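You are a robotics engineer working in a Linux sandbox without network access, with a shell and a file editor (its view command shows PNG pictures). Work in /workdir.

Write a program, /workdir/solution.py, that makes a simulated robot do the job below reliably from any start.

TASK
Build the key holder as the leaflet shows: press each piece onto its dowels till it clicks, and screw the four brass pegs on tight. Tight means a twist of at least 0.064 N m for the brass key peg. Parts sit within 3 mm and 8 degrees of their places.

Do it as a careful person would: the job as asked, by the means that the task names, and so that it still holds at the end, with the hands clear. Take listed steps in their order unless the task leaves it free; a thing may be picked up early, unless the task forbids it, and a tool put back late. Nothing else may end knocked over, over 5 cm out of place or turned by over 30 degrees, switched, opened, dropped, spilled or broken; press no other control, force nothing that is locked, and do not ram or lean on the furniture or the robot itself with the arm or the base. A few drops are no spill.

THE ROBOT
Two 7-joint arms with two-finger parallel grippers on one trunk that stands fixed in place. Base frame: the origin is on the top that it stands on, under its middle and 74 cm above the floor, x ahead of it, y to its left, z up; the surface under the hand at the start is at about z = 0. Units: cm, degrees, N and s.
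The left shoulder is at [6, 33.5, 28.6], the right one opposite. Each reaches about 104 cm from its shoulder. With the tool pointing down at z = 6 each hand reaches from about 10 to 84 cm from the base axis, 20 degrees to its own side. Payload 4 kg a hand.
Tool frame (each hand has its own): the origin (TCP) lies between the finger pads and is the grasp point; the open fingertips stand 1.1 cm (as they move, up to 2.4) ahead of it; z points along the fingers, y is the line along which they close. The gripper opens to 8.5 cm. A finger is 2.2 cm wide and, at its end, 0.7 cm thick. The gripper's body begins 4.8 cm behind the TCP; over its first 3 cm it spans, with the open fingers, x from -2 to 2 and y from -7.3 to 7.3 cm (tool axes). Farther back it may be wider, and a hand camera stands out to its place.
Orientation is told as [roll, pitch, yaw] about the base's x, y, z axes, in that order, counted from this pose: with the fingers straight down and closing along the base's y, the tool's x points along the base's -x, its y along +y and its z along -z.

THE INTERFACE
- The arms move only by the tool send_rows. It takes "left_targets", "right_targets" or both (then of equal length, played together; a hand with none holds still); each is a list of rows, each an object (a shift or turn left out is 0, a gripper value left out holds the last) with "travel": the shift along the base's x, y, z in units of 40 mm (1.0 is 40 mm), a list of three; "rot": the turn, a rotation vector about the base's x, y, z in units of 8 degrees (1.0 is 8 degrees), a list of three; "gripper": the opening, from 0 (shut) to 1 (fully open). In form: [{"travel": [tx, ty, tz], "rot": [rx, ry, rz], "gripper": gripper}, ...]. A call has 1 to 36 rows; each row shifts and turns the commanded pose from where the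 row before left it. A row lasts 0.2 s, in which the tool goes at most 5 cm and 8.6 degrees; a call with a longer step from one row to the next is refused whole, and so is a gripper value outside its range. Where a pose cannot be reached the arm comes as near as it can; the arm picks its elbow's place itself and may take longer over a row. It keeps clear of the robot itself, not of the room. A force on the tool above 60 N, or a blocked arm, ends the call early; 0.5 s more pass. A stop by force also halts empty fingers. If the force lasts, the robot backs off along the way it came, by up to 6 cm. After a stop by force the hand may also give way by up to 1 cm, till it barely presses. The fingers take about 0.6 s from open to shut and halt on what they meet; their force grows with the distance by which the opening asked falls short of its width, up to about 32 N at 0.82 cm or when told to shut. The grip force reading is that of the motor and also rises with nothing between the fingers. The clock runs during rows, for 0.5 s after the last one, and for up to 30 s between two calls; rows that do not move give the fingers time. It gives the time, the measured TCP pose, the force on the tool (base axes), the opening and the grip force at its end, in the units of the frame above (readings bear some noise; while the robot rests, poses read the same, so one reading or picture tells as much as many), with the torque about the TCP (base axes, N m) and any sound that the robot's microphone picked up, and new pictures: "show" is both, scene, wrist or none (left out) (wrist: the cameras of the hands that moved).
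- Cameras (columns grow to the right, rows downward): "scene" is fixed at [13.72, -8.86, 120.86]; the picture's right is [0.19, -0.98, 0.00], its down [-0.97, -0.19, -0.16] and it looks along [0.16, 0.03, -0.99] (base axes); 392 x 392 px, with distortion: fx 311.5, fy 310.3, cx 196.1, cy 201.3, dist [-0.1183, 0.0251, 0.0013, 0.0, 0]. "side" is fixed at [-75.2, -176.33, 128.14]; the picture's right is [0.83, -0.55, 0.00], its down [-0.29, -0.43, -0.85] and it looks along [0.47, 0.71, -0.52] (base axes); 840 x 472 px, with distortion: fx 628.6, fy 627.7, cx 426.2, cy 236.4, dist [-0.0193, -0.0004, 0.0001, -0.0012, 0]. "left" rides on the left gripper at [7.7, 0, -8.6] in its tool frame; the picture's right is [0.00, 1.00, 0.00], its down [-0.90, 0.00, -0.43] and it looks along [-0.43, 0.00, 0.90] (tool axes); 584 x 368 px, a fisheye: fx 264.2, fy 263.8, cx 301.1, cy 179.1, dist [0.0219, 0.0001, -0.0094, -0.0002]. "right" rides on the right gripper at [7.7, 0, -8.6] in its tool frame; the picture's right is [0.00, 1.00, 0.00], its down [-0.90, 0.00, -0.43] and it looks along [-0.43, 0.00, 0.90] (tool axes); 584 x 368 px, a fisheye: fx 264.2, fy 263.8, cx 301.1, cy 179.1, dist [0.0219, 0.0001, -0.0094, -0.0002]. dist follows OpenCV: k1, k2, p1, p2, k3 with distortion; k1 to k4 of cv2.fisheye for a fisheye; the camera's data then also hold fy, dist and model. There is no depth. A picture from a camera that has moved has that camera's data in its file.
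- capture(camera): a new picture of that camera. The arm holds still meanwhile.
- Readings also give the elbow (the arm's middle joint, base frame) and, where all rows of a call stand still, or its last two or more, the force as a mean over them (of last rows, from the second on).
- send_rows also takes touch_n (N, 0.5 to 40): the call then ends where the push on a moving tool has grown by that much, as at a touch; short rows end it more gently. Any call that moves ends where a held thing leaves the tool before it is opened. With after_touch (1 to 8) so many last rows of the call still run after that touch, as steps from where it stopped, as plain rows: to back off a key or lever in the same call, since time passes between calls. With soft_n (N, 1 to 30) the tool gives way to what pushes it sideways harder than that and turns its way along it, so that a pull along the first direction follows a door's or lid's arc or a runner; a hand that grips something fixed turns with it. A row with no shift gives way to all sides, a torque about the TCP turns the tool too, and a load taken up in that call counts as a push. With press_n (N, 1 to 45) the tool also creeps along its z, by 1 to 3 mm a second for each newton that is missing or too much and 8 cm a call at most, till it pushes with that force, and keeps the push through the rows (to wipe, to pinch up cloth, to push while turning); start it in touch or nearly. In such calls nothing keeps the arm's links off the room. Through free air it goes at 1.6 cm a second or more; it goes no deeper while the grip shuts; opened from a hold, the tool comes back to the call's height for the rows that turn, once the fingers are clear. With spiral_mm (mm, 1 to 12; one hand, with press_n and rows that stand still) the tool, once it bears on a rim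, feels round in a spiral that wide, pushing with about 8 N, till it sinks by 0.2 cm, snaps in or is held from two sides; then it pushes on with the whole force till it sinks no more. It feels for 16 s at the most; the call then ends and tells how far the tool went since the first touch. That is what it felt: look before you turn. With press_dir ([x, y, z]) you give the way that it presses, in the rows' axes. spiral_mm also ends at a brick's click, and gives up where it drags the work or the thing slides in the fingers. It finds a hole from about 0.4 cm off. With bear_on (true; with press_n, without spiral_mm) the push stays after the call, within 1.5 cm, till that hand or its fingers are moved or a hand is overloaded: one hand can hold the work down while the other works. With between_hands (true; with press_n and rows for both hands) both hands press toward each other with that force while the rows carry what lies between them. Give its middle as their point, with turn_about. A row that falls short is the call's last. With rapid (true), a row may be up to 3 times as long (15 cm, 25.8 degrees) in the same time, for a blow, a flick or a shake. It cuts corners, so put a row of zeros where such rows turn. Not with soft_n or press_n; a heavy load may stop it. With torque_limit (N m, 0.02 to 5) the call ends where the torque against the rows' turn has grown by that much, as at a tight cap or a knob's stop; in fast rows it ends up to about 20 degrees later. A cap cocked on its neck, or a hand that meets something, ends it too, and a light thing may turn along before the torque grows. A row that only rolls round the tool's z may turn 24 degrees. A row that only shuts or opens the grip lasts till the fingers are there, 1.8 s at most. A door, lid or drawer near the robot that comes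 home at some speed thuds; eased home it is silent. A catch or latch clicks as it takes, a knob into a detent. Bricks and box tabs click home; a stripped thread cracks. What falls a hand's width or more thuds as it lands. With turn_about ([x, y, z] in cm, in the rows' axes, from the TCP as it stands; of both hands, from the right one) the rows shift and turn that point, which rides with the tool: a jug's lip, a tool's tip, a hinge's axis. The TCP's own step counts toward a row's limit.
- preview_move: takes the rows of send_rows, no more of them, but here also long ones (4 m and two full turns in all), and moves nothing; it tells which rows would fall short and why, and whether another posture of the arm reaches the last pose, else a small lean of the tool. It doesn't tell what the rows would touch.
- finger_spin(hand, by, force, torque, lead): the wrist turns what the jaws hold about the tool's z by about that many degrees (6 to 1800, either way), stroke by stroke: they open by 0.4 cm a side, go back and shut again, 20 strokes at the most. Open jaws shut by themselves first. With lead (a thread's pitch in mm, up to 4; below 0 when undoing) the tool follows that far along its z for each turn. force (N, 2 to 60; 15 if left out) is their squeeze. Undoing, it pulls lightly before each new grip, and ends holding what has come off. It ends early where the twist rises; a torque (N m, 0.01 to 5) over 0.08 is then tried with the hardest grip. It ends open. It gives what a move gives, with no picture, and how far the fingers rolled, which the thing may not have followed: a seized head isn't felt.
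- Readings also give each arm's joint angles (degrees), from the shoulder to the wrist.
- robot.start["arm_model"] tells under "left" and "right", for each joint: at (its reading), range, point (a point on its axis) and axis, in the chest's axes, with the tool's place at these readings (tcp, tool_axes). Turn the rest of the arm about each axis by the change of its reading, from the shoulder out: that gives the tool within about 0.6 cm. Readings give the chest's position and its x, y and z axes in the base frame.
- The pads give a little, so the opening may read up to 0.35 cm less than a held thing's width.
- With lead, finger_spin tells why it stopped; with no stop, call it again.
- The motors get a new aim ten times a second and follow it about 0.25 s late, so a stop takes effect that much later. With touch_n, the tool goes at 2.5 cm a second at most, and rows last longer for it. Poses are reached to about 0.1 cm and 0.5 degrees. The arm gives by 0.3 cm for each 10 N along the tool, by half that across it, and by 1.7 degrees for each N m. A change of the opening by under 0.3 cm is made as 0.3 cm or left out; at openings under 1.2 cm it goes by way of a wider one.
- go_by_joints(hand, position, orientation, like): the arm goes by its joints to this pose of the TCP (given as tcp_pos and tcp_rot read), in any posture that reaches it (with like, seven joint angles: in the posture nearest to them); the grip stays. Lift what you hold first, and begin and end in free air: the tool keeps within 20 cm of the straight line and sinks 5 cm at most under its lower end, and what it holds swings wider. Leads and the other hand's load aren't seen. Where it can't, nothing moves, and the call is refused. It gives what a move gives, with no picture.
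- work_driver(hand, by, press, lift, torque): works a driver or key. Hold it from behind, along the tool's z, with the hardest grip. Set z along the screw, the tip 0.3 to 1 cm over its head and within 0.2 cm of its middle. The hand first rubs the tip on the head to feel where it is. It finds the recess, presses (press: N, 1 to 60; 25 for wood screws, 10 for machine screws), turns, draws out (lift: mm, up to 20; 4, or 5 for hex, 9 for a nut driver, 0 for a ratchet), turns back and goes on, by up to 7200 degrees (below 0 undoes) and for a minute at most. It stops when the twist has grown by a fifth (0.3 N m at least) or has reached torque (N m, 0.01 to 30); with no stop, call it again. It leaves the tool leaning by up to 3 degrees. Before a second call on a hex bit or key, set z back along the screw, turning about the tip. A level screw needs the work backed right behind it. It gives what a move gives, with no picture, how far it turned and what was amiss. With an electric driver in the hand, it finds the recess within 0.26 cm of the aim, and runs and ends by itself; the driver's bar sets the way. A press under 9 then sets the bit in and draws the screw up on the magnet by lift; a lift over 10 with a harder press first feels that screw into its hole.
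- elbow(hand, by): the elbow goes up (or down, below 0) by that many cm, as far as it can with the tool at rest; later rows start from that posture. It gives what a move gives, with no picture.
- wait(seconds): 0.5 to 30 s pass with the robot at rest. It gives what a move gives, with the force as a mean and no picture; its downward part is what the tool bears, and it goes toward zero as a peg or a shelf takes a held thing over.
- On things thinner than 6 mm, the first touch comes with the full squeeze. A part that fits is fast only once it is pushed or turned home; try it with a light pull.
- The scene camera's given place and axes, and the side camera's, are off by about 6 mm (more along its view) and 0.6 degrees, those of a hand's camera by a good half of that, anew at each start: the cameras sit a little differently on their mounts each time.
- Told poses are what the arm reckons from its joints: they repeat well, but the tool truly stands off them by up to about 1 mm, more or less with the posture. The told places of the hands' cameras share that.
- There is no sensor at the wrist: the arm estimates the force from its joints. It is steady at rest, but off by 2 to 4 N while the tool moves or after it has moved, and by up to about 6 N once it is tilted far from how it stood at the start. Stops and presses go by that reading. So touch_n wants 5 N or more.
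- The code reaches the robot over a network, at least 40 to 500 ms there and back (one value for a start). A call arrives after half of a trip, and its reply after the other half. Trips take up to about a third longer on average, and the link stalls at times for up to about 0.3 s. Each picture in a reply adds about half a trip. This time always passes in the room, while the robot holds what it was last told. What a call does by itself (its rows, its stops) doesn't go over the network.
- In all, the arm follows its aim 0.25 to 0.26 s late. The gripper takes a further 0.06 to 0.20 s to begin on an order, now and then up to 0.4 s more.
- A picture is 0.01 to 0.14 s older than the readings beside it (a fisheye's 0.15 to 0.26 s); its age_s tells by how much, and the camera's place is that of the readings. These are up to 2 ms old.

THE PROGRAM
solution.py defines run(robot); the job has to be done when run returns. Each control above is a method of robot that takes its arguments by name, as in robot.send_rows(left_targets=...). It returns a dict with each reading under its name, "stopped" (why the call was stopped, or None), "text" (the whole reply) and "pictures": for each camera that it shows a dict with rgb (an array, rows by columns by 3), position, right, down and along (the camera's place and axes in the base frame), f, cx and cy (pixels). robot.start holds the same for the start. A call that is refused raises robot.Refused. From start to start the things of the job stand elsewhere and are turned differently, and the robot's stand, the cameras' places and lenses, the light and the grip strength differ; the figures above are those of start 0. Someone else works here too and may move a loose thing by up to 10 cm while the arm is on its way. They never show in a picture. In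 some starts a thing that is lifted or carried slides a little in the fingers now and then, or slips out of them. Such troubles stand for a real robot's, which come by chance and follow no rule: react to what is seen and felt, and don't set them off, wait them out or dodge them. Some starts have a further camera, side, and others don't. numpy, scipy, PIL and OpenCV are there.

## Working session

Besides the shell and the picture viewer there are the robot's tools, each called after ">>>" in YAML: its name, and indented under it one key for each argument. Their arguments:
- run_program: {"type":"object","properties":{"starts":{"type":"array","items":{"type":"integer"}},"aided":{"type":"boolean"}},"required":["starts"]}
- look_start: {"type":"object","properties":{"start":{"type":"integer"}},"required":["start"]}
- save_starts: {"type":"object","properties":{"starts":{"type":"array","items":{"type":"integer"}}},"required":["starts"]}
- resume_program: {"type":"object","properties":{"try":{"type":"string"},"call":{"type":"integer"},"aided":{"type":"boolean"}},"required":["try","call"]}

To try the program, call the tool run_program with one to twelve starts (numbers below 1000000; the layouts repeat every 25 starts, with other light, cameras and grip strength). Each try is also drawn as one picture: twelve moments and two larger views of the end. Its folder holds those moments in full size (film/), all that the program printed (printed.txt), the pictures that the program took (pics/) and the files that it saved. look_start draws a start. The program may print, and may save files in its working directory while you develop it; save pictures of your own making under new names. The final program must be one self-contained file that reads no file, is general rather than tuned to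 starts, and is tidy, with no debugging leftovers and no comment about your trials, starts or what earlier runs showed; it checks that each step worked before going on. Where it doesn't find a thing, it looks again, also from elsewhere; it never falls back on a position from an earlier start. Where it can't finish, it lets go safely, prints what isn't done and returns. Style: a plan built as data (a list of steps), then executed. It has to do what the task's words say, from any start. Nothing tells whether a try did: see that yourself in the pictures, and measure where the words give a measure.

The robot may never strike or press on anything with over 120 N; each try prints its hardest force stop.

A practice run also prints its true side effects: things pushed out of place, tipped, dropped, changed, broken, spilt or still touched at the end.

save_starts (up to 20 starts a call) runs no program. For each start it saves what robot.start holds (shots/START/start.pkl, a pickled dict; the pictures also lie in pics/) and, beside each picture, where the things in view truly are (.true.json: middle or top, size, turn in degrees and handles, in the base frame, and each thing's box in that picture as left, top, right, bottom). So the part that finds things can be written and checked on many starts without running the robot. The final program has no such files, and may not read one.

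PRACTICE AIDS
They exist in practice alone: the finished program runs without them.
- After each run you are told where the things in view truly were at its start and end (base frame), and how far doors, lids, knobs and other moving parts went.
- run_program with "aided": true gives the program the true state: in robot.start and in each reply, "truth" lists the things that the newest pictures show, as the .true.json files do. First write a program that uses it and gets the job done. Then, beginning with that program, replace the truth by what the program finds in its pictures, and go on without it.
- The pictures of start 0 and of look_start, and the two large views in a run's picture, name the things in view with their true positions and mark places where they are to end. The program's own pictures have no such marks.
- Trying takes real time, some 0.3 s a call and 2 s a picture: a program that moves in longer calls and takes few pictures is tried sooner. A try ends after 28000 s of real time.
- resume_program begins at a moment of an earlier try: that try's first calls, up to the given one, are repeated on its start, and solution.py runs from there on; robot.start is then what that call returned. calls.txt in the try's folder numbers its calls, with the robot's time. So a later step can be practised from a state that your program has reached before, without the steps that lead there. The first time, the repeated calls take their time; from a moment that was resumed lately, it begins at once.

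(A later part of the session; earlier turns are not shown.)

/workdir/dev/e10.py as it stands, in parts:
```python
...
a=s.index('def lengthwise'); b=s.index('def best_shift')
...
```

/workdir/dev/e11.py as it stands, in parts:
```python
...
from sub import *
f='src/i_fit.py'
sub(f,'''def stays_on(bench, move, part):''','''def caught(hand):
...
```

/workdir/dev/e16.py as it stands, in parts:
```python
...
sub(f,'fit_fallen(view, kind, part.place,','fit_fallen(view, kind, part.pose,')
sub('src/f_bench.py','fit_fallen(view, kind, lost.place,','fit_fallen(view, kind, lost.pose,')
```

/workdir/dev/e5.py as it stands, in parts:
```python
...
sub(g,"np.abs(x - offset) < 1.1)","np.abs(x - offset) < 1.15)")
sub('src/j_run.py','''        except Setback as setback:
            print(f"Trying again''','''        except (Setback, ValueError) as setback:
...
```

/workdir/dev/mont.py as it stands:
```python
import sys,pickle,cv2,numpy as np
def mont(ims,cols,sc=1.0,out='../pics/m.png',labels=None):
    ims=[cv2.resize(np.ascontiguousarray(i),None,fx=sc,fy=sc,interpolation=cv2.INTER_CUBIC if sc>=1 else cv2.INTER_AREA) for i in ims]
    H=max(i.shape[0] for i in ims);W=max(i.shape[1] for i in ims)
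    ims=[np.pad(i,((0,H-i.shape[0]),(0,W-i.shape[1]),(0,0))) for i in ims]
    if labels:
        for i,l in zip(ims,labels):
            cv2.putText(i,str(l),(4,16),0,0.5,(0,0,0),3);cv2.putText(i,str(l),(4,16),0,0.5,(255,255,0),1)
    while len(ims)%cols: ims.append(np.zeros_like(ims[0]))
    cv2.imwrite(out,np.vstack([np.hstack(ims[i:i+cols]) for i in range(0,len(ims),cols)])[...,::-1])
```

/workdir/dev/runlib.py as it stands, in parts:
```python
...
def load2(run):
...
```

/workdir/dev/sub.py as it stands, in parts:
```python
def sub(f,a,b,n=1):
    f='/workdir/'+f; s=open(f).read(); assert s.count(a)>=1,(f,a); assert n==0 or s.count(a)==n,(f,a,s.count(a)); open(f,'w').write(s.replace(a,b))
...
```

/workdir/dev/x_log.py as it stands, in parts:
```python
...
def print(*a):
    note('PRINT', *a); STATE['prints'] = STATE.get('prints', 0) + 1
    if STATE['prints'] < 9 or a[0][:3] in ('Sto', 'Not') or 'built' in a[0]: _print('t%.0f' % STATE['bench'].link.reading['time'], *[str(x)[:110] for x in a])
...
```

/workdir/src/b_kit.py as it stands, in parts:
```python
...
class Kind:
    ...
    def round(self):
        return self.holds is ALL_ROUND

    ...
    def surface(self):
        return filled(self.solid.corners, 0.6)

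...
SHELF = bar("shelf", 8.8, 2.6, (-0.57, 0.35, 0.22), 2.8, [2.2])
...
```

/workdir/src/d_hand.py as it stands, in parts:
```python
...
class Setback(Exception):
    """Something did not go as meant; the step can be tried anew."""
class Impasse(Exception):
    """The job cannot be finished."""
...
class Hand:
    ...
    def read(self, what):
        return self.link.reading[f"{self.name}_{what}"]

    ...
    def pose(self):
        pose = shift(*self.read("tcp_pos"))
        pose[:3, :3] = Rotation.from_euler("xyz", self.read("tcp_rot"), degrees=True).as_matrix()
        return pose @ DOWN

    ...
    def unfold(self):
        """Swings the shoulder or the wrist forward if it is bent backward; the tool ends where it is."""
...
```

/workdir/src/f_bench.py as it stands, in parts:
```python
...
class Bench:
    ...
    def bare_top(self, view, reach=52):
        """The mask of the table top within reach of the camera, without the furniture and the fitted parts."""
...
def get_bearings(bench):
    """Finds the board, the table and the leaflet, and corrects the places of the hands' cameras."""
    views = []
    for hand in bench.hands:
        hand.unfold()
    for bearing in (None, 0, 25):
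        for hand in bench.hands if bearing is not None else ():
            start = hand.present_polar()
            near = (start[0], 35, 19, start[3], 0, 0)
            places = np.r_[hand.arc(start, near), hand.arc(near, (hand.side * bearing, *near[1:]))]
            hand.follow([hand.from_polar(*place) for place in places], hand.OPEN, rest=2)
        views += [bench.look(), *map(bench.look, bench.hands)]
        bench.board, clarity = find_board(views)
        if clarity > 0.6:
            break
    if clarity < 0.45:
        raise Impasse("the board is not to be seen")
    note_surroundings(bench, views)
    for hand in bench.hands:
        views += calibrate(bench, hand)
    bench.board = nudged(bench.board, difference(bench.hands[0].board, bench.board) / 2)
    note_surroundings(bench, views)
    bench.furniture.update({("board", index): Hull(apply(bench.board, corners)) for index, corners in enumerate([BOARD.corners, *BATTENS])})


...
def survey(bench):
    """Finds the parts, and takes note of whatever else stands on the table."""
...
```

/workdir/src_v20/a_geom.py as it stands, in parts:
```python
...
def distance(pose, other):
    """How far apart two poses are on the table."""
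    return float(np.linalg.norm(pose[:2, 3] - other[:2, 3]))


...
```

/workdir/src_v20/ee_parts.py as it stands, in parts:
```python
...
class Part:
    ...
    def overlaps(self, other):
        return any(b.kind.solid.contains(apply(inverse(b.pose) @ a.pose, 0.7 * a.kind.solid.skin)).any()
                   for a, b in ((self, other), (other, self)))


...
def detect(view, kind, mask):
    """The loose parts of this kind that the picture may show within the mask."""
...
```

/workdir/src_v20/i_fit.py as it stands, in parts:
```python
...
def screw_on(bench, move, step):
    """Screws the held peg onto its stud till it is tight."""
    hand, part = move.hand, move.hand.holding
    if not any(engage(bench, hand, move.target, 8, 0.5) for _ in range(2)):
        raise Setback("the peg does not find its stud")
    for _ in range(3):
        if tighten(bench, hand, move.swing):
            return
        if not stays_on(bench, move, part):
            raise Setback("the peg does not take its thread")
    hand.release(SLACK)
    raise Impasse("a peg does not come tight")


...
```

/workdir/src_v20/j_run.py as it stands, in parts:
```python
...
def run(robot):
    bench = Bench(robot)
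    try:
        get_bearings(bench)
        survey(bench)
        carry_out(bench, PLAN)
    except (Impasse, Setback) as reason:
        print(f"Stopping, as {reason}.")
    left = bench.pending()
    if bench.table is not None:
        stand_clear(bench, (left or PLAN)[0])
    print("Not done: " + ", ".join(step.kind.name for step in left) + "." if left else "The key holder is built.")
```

```bash
cd /workdir/dev; export OMP_NUM_THREADS=1 OPENBLAS_NUM_THREADS=1; cat > t94.py <<'E'
# survey regression on unaided runs, against the logged survey
from runlib import *
import lib
runs=sorted(glob.glob('../runs/027_*')+glob.glob('../runs/03[236]_*'))
for run in runs[int(sys.argv[1])::2]:
    run=os.path.basename(run)
    b,L,view=load2(run)
    idx=[i for i,l in enumerate(L) if l[0]=='survey']
    if not idx or idx[-1]+1>=len(L): continue
    view(idx[-1]+1); ref=list(b.parts); views=[view(i) for i in idx]; b.parts=[]
    lib.sweep=lambda bench: views
    ALL=[]; _d=lib.detect
    def det(*a): r=_d(*a); ALL.extend(r); return r
    lib.detect=det; lib.survey(b); lib.detect=_d
    bad=[(p.kind.name,p.pose[:3,3]) for p in b.parts if min((distance(p.pose,r.pose) for r in ref if r.kind is p.kind),default=99)>0.8]
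    false=sorted([(round(p.score,2),p.kind.name) for p in ALL if min((distance(p.pose,r.pose) for r in ref if r.kind is p.kind),default=99)>2])[::-1][:3]
    print(run,len(ref),len(b.parts),bad,'min',min((round(p.score,2),p.kind.name) for p in b.parts),'false',[(float(a),c) for a,c in false],flush=True)
E
(timeout 560 python t94.py 0 & timeout 560 python t94.py 1; wait) | sed 's/np.float64//g'
```

```text
027_start25 16 16 [] min ((0.74), 'brass peg') false [(0.58, 'shelf'), (0.47, 'pot'), (0.45, 'shelf')]
027_start26 16 16 [] min ((0.73), 'brass peg') false [(0.69, 'shelf'), (0.68, 'shelf'), (0.57, 'shelf')]
027_start27 16 16 [] min ((0.62), 'brass peg') false [(0.48, 'pot')]
027_start28 16 16 [] min ((0.68), 'brass peg') false [(0.55, 'shelf'), (0.52, 'shelf'), (0.49, 'shelf')]
027_start29 16 16 [] min ((0.62), 'brass peg') false [(0.53, 'roof'), (0.52, 'shelf'), (0.52, 'shelf')]
027_start30 16 16 [] min ((0.76), 'brass peg') false [(0.57, 'shelf'), (0.54, 'shelf'), (0.48, 'pot')]
032_start31 16 16 [] min ((0.62), 'brass peg') false [(0.59, 'pot'), (0.55, 'shelf')]
032_start33 16 16 [] min ((0.68), 'brass peg') false [(0.57, 'shelf'), (0.51, 'shelf'), (0.49, 'shelf')]
032_start32 16 16 [] min ((0.78), 'brass peg') false [(0.56, 'shelf'), (0.56, 'pestle'), (0.52, 'shelf')]
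032_start35 16 16 [] min ((0.66), 'brass peg') false [(0.72, 'shelf'), (0.6, 'shelf'), (0.48, 'shelf')]
032_start34 16 16 [] min ((0.7), 'brass peg') false [(0.75, 'shelf'), (0.56, 'shelf'), (0.55, 'pot')]
032_start37 16 16 [] min ((0.73), 'brass peg') false [(0.51, 'shelf')]
032_start36 16 16 [] min ((0.7), 'brass peg') false [(0.54, 'pot'), (0.5, 'pot')]
033_start39 16 16 [] min ((0.74), 'brass peg') false [(0.47, 'pot'), (0.47, 'brass peg')]
032_start38 16 16 [] min ((0.51), 'brass peg') false [(0.51, 'pot'), (0.47, 'shelf')]
033_start41 15 15 [] min ((0.68), 'brass peg') false [(0.62, 'pestle'), (0.49, 'shelf'), (0.47, 'shelf')]
033_start40 16 16 [] min ((0.76), 'brass peg') false [(0.51, 'shelf'), (0.49, 'pot'), (0.47, 'brass peg')]
033_start43 16 16 [] min ((0.59), 'brass peg') false [(0.64, 'shelf'), (0.59, 'shelf'), (0.52, 'pestle')]
033_start45 16 16 [] min ((0.67), 'brass peg') false [(0.68, 'shelf'), (0.6, 'shelf'), (0.53, 'pot')]
033_start42 16 16 [] min ((0.66), 'brass peg') false [(0.58, 'pot'), (0.5, 'pot'), (0.48, 'pestle')]
033_start49 16 16 [] min ((0.67), 'mortar') false [(0.56, 'shelf'), (0.5, 'shelf'), (0.47, 'pot')]
033_start44 16 16 [] min ((0.6), 'brass peg') false [(0.57, 'shelf'), (0.47, 'pot')]
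033_start46 16 16 [] min ((0.68), 'brass peg') false [(0.6, 'shelf'), (0.6, 'shelf')]
033_start48 16 16 [] min ((0.62), 'brass peg') false [(0.68, 'pestle'), (0.47, 'pot'), (0.46, 'pot')]
```

```bash
cd /workdir/dev; export OMP_NUM_THREADS=1 OPENBLAS_NUM_THREADS=1; cat > t95.py <<'E'
from runlib import *
import lib
for run in sys.argv[1:]:
    b,L,view=load2(run)
    idx=[i for i,l in enumerate(L) if l[0]=='survey']
    view(idx[-1]+1); ref=list(b.parts); views=[view(i) for i in idx]; b.parts=[]
    for i,v in zip(idx,views):
        for p in detect(v,SHELF,b.bare_top(v)):
            r=min(ref,key=lambda r:cdist(r.kind.surface@r.pose[:3,:3].T+r.pose[:3,3],p.pose[None,:3,3]).min())
            print(run,i,'%.2f'%p.score,p.pose[:3,3],r.kind.name,'%.1f'%distance(r.pose,p.pose),p.overlaps(r),'%.0f'%np.linalg.norm(p.pose[:3,3]-v.eye))
E
python t95.py 032_start34 032_start35 & python t95.py 027_start26 033_start45 033_start43; wait
```

```text
032_start34 11 0.95 [46.992 44.323  0.7  ] shelf 0.1 True 33
032_start34 11 0.56 [26.013 21.049  1.3  ] ledge 8.5 True 45
032_start34 14 0.95 [47.014 44.204  0.7  ] shelf 0.0 True 43
032_start34 15 0.47 [ 45.775 -32.671   0.7  ] water jar 3.3 True 49
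032_start34 15 0.51 [41.561 22.074  1.3  ] ledge 7.1 True 44
032_start34 17 0.75 [41.757 21.671  1.3  ] ledge 7.2 True 42
032_start34 18 0.95 [47.036 44.408  0.7  ] shelf 0.2 True 34
032_start34 18 0.49 [41.508 21.065  1.3  ] ledge 7.0 True 45
032_start34 19 0.45 [40.842 23.298  0.7  ] ledge 6.6 True 49
032_start35 9 0.84 [71.095 57.24   0.7  ] shelf 0.0 True 42
032_start35 9 0.72 [54.253 39.783  1.3  ] ledge 7.5 True 41
032_start35 11 0.92 [71.044 57.026  0.7  ] shelf 0.2 True 45
032_start35 13 0.60 [59.217 25.537  1.3  ] ledge 7.6 True 51
032_start35 14 0.85 [71.008 57.246  0.7  ] shelf 0.1 True 48
032_start35 15 0.90 [71.068 57.288  0.7  ] shelf 0.1 True 34
032_start35 18 0.48 [60.088 25.19   1.3  ] ledge 8.2 True 49
027_start26 9 0.98 [26.308 24.936  0.7  ] shelf 0.3 True 40
027_start26 9 0.57 [18.044 16.987  1.3  ] ledge 8.6 True 47
027_start26 9 0.69 [33.722 17.434  0.7  ] ledge 7.2 True 41
027_start26 13 0.87 [26.536 25.059  0.7  ] shelf 0.0 True 33
027_start26 14 0.68 [32.658 18.526  0.7  ] ledge 6.1 True 48
033_start45 10 0.95 [51.728 46.171  0.7  ] shelf 0.0 True 34
033_start45 10 0.60 [25.155 22.117  0.7  ] ledge 2.3 True 46
033_start45 12 0.90 [51.621 46.309  0.7  ] shelf 0.2 True 49
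033_start45 15 0.93 [51.777 46.239  0.7  ] shelf 0.1 True 37
033_start45 16 0.68 [32.448 24.421  0.7  ] ledge 6.2 True 50
033_start43 10 0.76 [32.389 32.078  0.7  ] shelf 0.0 True 33
033_start43 11 0.95 [32.142 31.868  0.7  ] shelf 0.3 True 43
033_start43 15 0.64 [43.276 22.133  1.3  ] ledge 7.5 True 42
033_start43 18 0.59 [43.326 21.897  1.3  ] ledge 7.6 True 44
033_start43 18 0.95 [32.408 32.162  0.7  ] shelf 0.1 True 51
```

```bash
cd /workdir; cat src/a_geom.py src/bb_gripper.py src/e_room.py; python - <<'E'
import re,glob,ast
src=''.join(open(f).read() for f in sorted(glob.glob('/workdir/src/[a-y]*.py')))
t=ast.parse(src); names=set()
for n in ast.walk(t):
    if isinstance(n,(ast.FunctionDef,ast.ClassDef)): names.add(n.name)
    elif isinstance(n,ast.Name) and isinstance(n.ctx,ast.Store): names.add(n.id)
    elif isinstance(n,ast.Attribute) and isinstance(n.ctx,ast.Store): names.add(n.attr)
    elif isinstance(n,ast.alias): names.add(n.asname or n.name)
    elif isinstance(n,ast.arg): names.add(n.arg)
print([n for n in names if len(re.findall(r'\b'+re.escape(n)+r'\b',src))<2])
for f in ast.walk(t):
    if isinstance(f,ast.FunctionDef):
        loads={n.id for n in ast.walk(f) if isinstance(n,ast.Name) and isinstance(n.ctx,ast.Load)}
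        un={n.id for n in ast.walk(f) if isinstance(n,ast.Name) and isinstance(n.ctx,ast.Store)}|{a.arg for a in f.args.args}
        if un-loads-{'_','self'}: print(f.name,un-loads-{'_','self'})
print(max(map(len,src.splitlines())), sum(len(l)>130 for l in src.splitlines()))
E
```

```text
"""Builds the key holder: pieces are pressed onto their dowels, pegs screwed onto their studs.

Lengths are in cm and angles in degrees. Poses are 4 x 4 matrices in the base frame.
"""
import math
from contextlib import suppress
from dataclasses import dataclass, replace
from functools import cached_property, lru_cache
from itertools import chain, islice, permutations, product

import cv2
import numpy as np
from scipy.optimize import least_squares
from scipy.sparse.csgraph import dijkstra
from scipy.spatial import ConvexHull
from scipy.spatial.distance import cdist
from scipy.spatial.transform import Rotation


# ---------------------------------------------------------------------------------------------
# Poses
# ---------------------------------------------------------------------------------------------

def shift(x=0.0, y=0.0, z=0.0):
    pose = np.eye(4)
    pose[:3, 3] = x, y, z
    return pose


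def turn(x=0.0, y=0.0, z=0.0):
    """The turn with this rotation vector."""
    pose = np.eye(4)
    pose[:3, :3] = cv2.Rodrigues(np.radians(np.array([x, y, z], float)))[0]
    return pose


def inverse(pose):
    return np.linalg.inv(pose)


def apply(pose, points):
    return np.asarray(points, float) @ pose[:3, :3].T + pose[:3, 3]


def rotvec(pose):
    return np.degrees(cv2.Rodrigues(np.ascontiguousarray(pose[:3, :3]))[0].ravel())


def heading(vector):
    return math.degrees(math.atan2(vector[1], vector[0]))


def angle_between(u, v):
    return math.degrees(math.acos(np.clip(np.dot(u, v) / math.sqrt(np.dot(u, u) * np.dot(v, v)), -1, 1)))


def wrap(angle, period=360.0):
    return (angle + period / 2) % period - period / 2


def unit(vectors):
    return vectors / np.maximum(np.linalg.norm(vectors, axis=-1, keepdims=True), 1e-9)


def grid(*ranges):
    return np.stack(np.meshgrid(*ranges, indexing="ij"), axis=-1).reshape(-1, len(ranges))


def nudged(pose, step, axes=np.eye(3)):
    """The pose shifted by step[:3] and turned about its own origin by step[3:], in these axes."""
    out = turn(*(axes @ step[3:])) @ pose
    out[:3, 3] = pose[:3, 3] + axes @ step[:3]
    return out


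def difference(pose, other):
    """The step for nudged() that leads from other to pose."""
    return np.r_[pose[:3, 3] - other[:3, 3], rotvec(pose @ inverse(other))]


def distance(pose, other):
    """How far apart two poses are on the table."""
    return float(np.linalg.norm(pose[:2, 3] - other[:2, 3]))


def alike(pose, other):
    """Whether two poses are much the same, apart from their height."""
    return distance(pose, other) < 3 and np.linalg.norm(difference(pose, other)[3:]) < 14


def spun(pose, angle):
    """The pose turned about the vertical through its origin."""
    return nudged(pose, np.array([0, 0, 0, 0, 0, angle]))


def levelled(pose, axis):
    """The pose tilted about its origin so that this axis of its own points up."""
    upward = pose[:3, :3] @ axis
    return nudged(pose, np.r_[0, 0, 0, unit(np.cross(upward, UP)) * angle_between(upward, UP)])


UP = np.array([0.0, 0.0, 1.0])
DOWN = turn(y=180)


# ---------------------------------------------------------------------------------------------
# Shapes
# ---------------------------------------------------------------------------------------------

def rectangle(width, length, x=0.0, y=0.0):
    return np.array([(1, -1), (1, 1), (-1, 1), (-1, -1)]) * (width / 2, length / 2) + (x, y)


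def circle(radius, x=0.0, y=0.0, corners=24):
    angles = np.arange(corners) * 2 * math.pi / corners
    return radius * np.c_[np.cos(angles), np.sin(angles)] + (x, y)


def mirrored(*half):
    """A closed outline from the corners of its right half, given from the bottom up."""
    return np.array([*half, *[(-x, y) for x, y in reversed(half)]], float)


class Solid:
    """An outline, scaled by a profile of (scale, z), with marks painted on its top.

    It keeps points along its edges, each with the edge's direction, the normals of the two faces
    that meet there, and a weight: the length that it stands for, less on long edges.
    """
    CELL = 0.05

    def __init__(self, outline, profile, marks=(), spacing=0.25):
        self.outline = np.array(outline, float)
        self.scales, self.levels = np.array(profile, float).T
        self.top = self.levels[-1]
        rings = np.array([np.c_[self.outline * s, np.full(len(outline), z)] for s, z in profile])
        self.corners = rings.reshape(-1, 3)
        self.size = np.ptp(self.corners, axis=0)
        sides = zip(self.outline, np.roll(self.outline, -1, axis=0))
        rim = np.concatenate([np.linspace(a, b, math.ceil(math.dist(a, b) / 2), endpoint=False) for a, b in sides])
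        self.skin = np.array([np.c_[rim * np.interp(z, self.levels, self.scales), np.full(len(rim), z)]
                              for z in np.linspace(self.levels[0], self.top, 14)])
        following = np.roll(rings, -1, axis=1)
        walls = unit(np.cross(following[:-1] - rings[:-1], rings[1:] - rings[:-1]))
        caps = np.tile(UP, (1, len(outline), 1))
        faces = np.concatenate([-caps, walls, caps])
        edges = []
        for i, j in np.ndindex(*rings.shape[:2]):
            edges.append((rings[i, j], following[i, j], faces[i, j], faces[i + 1, j]))
            if i + 1 < len(rings):
                edges.append((rings[i, j], rings[i + 1, j], walls[i, j - 1], walls[i, j]))
        for mark in marks:
            mark = np.c_[mark, np.full(len(mark), self.top)]
            edges += [(a, b, UP, UP) for a, b in zip(mark, np.roll(mark, -1, axis=0))][:1 if len(mark) == 2 else None]
        rows = []
        for a, b, first, second in edges:
            weight = min(math.dist(a, b), 20 * spacing)
            count = max(1, round(weight / spacing))
            rows += [np.r_[a + (b - a) * (k + 0.5) / count, unit(b - a), first, second, weight / count] for k in range(count)]
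        self.edges = np.array(rows)
        self.origin = self.outline.min(axis=0) - 2 * self.CELL
        cells = (self.outline - self.origin) / self.CELL
        self.mask = np.zeros(np.ceil(cells.max(axis=0))[::-1].astype(int) + 3, np.uint8)
        cv2.fillPoly(self.mask, [np.round(cells).astype(np.int32)], 1)

    def contains(self, points):
        scale = np.interp(points[..., 2], self.levels, self.scales)
        cells = np.round((points[..., :2] / scale[..., None] - self.origin) / self.CELL).astype(int)
        cells = np.clip(cells, 0, np.array(self.mask.shape[::-1]) - 1)
        within = (points[..., 2] > self.levels[0]) & (points[..., 2] < self.top)
        return within & (self.mask[cells[..., 1], cells[..., 0]] > 0)


def slab(outline, height, marks=()):
    """A flat piece cut to this outline, with its origin at half height."""
    return Solid(outline, [(1, -height / 2), (1, height / 2)], marks)


BOARD_TOP = 1.2
DOWEL_HEIGHT = 0.8
BOARD = Solid([(12.5, -6.4), (12.5, 20.6), (-12.5, 14.6), (-12.5, -6.4)], [(1, 0), (1, BOARD_TOP)], spacing=1.0)
DOWEL = Solid(circle(1, corners=12), [(0.3, 0), (0.3, 0.7), (0.22, DOWEL_HEIGHT)], spacing=0.3)
STUD = Solid(circle(1, corners=12), [(0.27, 0), (0.27, 0.8)], spacing=0.3)
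BATTENS = [apply(shift(x, y, 0.55) @ turn(z=angle), slab(rectangle(length, 1.6), 1.1).corners)
           for x, y, angle, length in ((-13.3, 3.6, 90, 17), (13.3, 3.6, 90, 17), (0, -7.2, 0, 20), (-0.3, 18.4, 13.5, 16))]


# ---------------------------------------------------------------------------------------------
# The gripper's shape, in the tool frame
# ---------------------------------------------------------------------------------------------

CAMERA = np.array([7.7, 0.0, -8.6])


def fingertip(width):
    """How far the fingertips stand ahead of the TCP at this opening."""
    return math.sqrt(5.72 ** 2 - (width / 2 - 0.5) ** 2) - 3.27


def box(xs, ys, zs):
    return np.array([(x, y, z) for x in xs for y in ys for z in zs], float)


def gripper_pieces(width):
    """The corners of the palm and of each finger's pad and links."""
    half, tip = width / 2, fingertip(width)
    finger = [(1.1, [(half, tip), (half + 0.75, tip), (half + 0.8, tip - 3.8), (half, tip - 3.8)]),
              (0.8, [(half + 0.7, tip - 1.3), (half + 1.25, tip - 1.4), (half + 1.5, tip - 3.8), (half + 0.7, tip - 3.8)]),
              (1.4, [(half + 0.2, tip - 3.7), (half + 1.5, tip - 3.7), (half + 3.2, tip - 4.7), (half + 3.2, tip - 5.6),
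                     (6.8, -8.8), (3.0, -8.8), (half + 0.2, tip - 4.9)]),
              (1.95, [(half + 0.1, tip - 4.1), (half + 1.2, tip - 4.0), (half + 1.4, tip - 4.8), (2.0, -8.0), (0.7, -7.6)])]
    pieces = [np.array([(x, side * y, z) for x in (-thick, thick) for y, z in outline])
              for side in (-1, 1) for thick, outline in finger]
    return [*pieces, np.r_[box((-3.1, 3.1), (-3.6, 3.6), (-10, -6.6)), box((-2, 2), (-2, 2), [-4.8])]]


def drum(radius, low, high, x=0.0, y=0.0):
    return np.array([(*corner, z) for corner in circle(radius, x, y, 12) for z in (low, high)])


def limb(radius, start, end):
    """The corners of a rounded rod."""
    ball = radius * unit(np.r_[np.eye(3), -np.eye(3), box((-1, 1), (-1, 1), (-1, 1))])
    return np.r_[start + ball, end + ball]


def filled(corners, spacing):
    """Points on the surface of the convex body with these corners."""
    points = []
    for a, b, c in corners[ConvexHull(corners).simplices]:
        count = math.ceil(max(np.linalg.norm([b - a, c - a, c - b], axis=1)) / spacing)
        shares = np.array([(i, j) for i in range(count + 1) for j in range(count + 1 - i)]) / count
        points.append(a + shares @ np.array([b - a, c - a]))
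    points = np.concatenate([corners, *points])
    first = np.unique(np.round(points / (0.7 * spacing)), axis=0, return_index=True)[1]
    return np.r_[corners, points[first]]


WRIST_PIECES = [drum(3.9, -26, -10), drum(5.0, -35, -26), box((-5.6, 3), (-2, 2), (-12, -8.3)),
                box((3, 9.7), (-2, 2), (-12, -8.2)), box((3, 7.4), (-4.7, 4.7), (-16.7, -13.8))]
WRIST_SHAPE = np.concatenate([filled(piece, 1.5) for piece in WRIST_PIECES])


def hand_shape(width):
    """Points on the fingers, the camera and the wrist."""
    return rounded_hand_shape(math.ceil(width * 5) / 5)


@lru_cache(maxsize=None)
def rounded_hand_shape(width):
    pieces = gripper_pieces(width)
    return np.concatenate([WRIST_SHAPE, *(filled(piece, 0.4 if piece[:, 2].min() > -3 else 1.0) for piece in pieces)])


class Hull:
    """A convex obstacle."""

    def __init__(self, corners):
        self.corners = corners
        self.planes = np.unique(np.round(ConvexHull(corners).equations, 4), axis=0)
        self.low, self.high = corners.min(axis=0), corners.max(axis=0)

    def gaps(self, points):
        return (points @ self.planes[:, :3].T + self.planes[:, 3]).max(axis=1)


def gaps(points, hulls, enough=2.0):
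    """The gap between the points and each of the obstacles, as far as it is below enough."""
    found, low, high = np.full(len(hulls), enough), points.min(axis=0) - enough, points.max(axis=0) + enough
    for index, hull in enumerate(hulls):
        if (low < hull.high).all() and (high > hull.low).all():
            near = points[((points > hull.low - enough) & (points < hull.high + enough)).all(axis=1)]
            found[index] = hull.gaps(near).min(initial=enough)
    return found


def clearance(points, hulls, enough=2.0):
    return gaps(points, hulls, enough).min(initial=enough)


# ---------------------------------------------------------------------------------------------
# Finding the big things by their colours. A colour is a tint of View.tints and its tolerance.
# ---------------------------------------------------------------------------------------------

GREY = ((0, 0, 0), (0.45, 0.07, 0.07))
WOOD = ((0.25, 0.19, 0.36), (0.35, 0.08, 0.14))
PAPER = ((0.6, 0.04, 0.05), (0.4, 0.1, 0.12))

LEAFLET_SIZE, LEAFLET_LEAN, LEAFLET_DEPTH = (42.0, 29.7), 64.0, 20.0


def likeness(tints, colour):
    return 1 / (1 + (((tints - colour[0]) / colour[1]) ** 2).sum(axis=-1) ** 3)


def along_outline(outline, margin, count):
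    """Points spread along a convex outline, this far outside of it."""
    sides = np.roll(outline, -1, axis=0) - outline
    shares = (np.arange(count) + 0.5) / count
    return np.concatenate([corner + shares[:, None] * side + margin * unit(side[::-1] * (1, -1))
                           for corner, side in zip(outline, sides)])


def raised(points, z=0.0):
    return np.c_[points, np.full(len(points), z)]


def match_colour(views, colour, inside, outside, frame, places, steps):
    """The pose at which the inside points have the colour and the others have not, and how clearly.

    places are the x, y and turn in the frame to begin with, and steps their spacing.
    """
    maps = [np.dstack([view.free * likeness(view.tints, colour), view.free]).astype(np.float32) for view in views]
    points = np.r_[inside, outside]
    weights = np.r_[np.full(len(inside), 1 / len(inside)), np.full(len(outside), -1 / len(outside))]

    def scores(batch):
        flat = (points[:, 0] + 1j * points[:, 1]) * np.exp(1j * np.radians(batch[:, 2:])) + batch[:, :1] + 1j * batch[:, 1:2]
        world = apply(frame, np.dstack([flat.real, flat.imag, np.broadcast_to(points[:, 2], flat.shape)]))
        seen = sum(sample(image, view.project(world)) for view, image in zip(views, maps))
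        return (seen[..., 0] + 0.003) / (seen[..., 1] + 0.01) @ weights

    steps = np.array(steps, float)
    for keep in (12, 6, 3, 1, 1):
        values = np.concatenate([scores(batch) for batch in np.array_split(places, len(places) // 2000 + 1)])
        best = places[np.argsort(-values)[:keep]]
        steps /= 2
        places = (best[:, None] + grid(*[[-2, -1, 0, 1, 2] if step else [0] for step in steps]) * steps).reshape(-1, 3)
    x, y, angle = best[0]
    return frame @ shift(x, y) @ turn(z=angle), values.max()


def find_board(views, near=None):
    inside = raised(np.r_[along_outline(BOARD.outline, -0.7, 6), along_outline(BOARD.outline, -2.5, 4)], BOARD_TOP)
    outside = raised(np.r_[along_outline(BOARD.outline, 0.7, 6), along_outline(BOARD.outline, 2.5, 4)], BOARD_TOP)
    if near is None:
        return match_colour(views, WOOD, inside, outside, np.eye(4), grid(range(6, 70, 4), range(-48, 49, 4), range(0, 360, 15)), (4, 4, 15))
    return match_colour(views, WOOD, inside, outside, near, grid(range(-4, 5, 2), range(-4, 5, 2), range(-8, 9, 4)), (2, 2, 4))


def find_leaflet(views, board):
    """The pose of the middle of the leaflet's lower edge; it stands facing the board."""
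    face = rectangle(*LEAFLET_SIZE, 0, LEAFLET_SIZE[1] / 2)
    inside, outside = (apply(turn(x=LEAFLET_LEAN), raised(np.r_[along_outline(face, 0.6 * side, 8), along_outline(face, 1.8 * side, 5)]))
                       for side in (-1, 1))
    return match_colour(views, PAPER, inside, outside, board, grid(range(-45, 46, 3), range(21, 52, 2), range(-24, 25, 6)), (3, 2, 6))


def find_table(views, board):
    """The lower and upper corner of the table top in the board's frame."""
    xs, ys = np.arange(-90, 90.1, 1.0), np.arange(-60, 75.1, 1.0)
    world = apply(board, raised(grid(xs, ys)))
    votes = []
    for view in views:
        pixels = view.project(world)
        tints = sample(view.tints, pixels.reshape(len(xs), len(ys), 2))
        coloured = np.linalg.norm(tints[..., 1:], axis=2) > 0.25
        votes.append(view.shows(pixels).reshape(coloured.shape) * (likeness(tints, GREY) - coloured))
    votes = np.sign(np.round(np.sum(votes, axis=0)))

    def end(places, profile, side):
        beyond = side * places > 20
        return (places[beyond][::side])[np.cumsum(profile[beyond][::side] + 0.01).argmax()]

    low, high = np.array([-50, -20]), np.array([50, 40])
    for _ in range(2):
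        across = votes[:, (ys > low[1]) & (ys < high[1])].mean(axis=1)
        along = votes[(xs > low[0]) & (xs < high[0])].mean(axis=0)
        low, high = (np.array([end(xs, across, side), end(ys, along, side)]) for side in (-1, 1))
    return low, high
['page']
screw_on {'step'}
164 25
```

```bash
cd /workdir; python - <<'E'
import sys; sys.path.insert(0,'dev')
from sub import sub
sub('src/j_run.py','''    print("Not done: " + ", ".join(step.kind.name for step in left) + "." if left else "The key holder is built.")''',
'''    undone = ", ".join(f"{step.kind.name} (page {step.page})" for step in left)
    print(f"Not done: {undone}." if left else "The key holder is built.")''')
sub('src/i_fit.py','raise Setback("the peg does not find its stud")','raise Setback(f"the {step.kind.name} does not find its stud")')
sub('src/i_fit.py','raise Setback("the peg does not take its thread")','raise Setback(f"the {step.kind.name} does not take its thread")')
sub('src/i_fit.py','raise Impasse("a peg does not come tight")','raise Impasse(f"a {step.kind.name} does not come tight")')
sub('src/f_bench.py','''    for hand in bench.hands:
        hand.unfold()
''','''    for hand in bench.hands:
        with suppress(Setback):
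            hand.unfold()
''')
E
dev/build.sh src/[a-y]*.py dev/x_log.py; cp -r src src_v21
```

```text
2428 /workdir/solution.py
```

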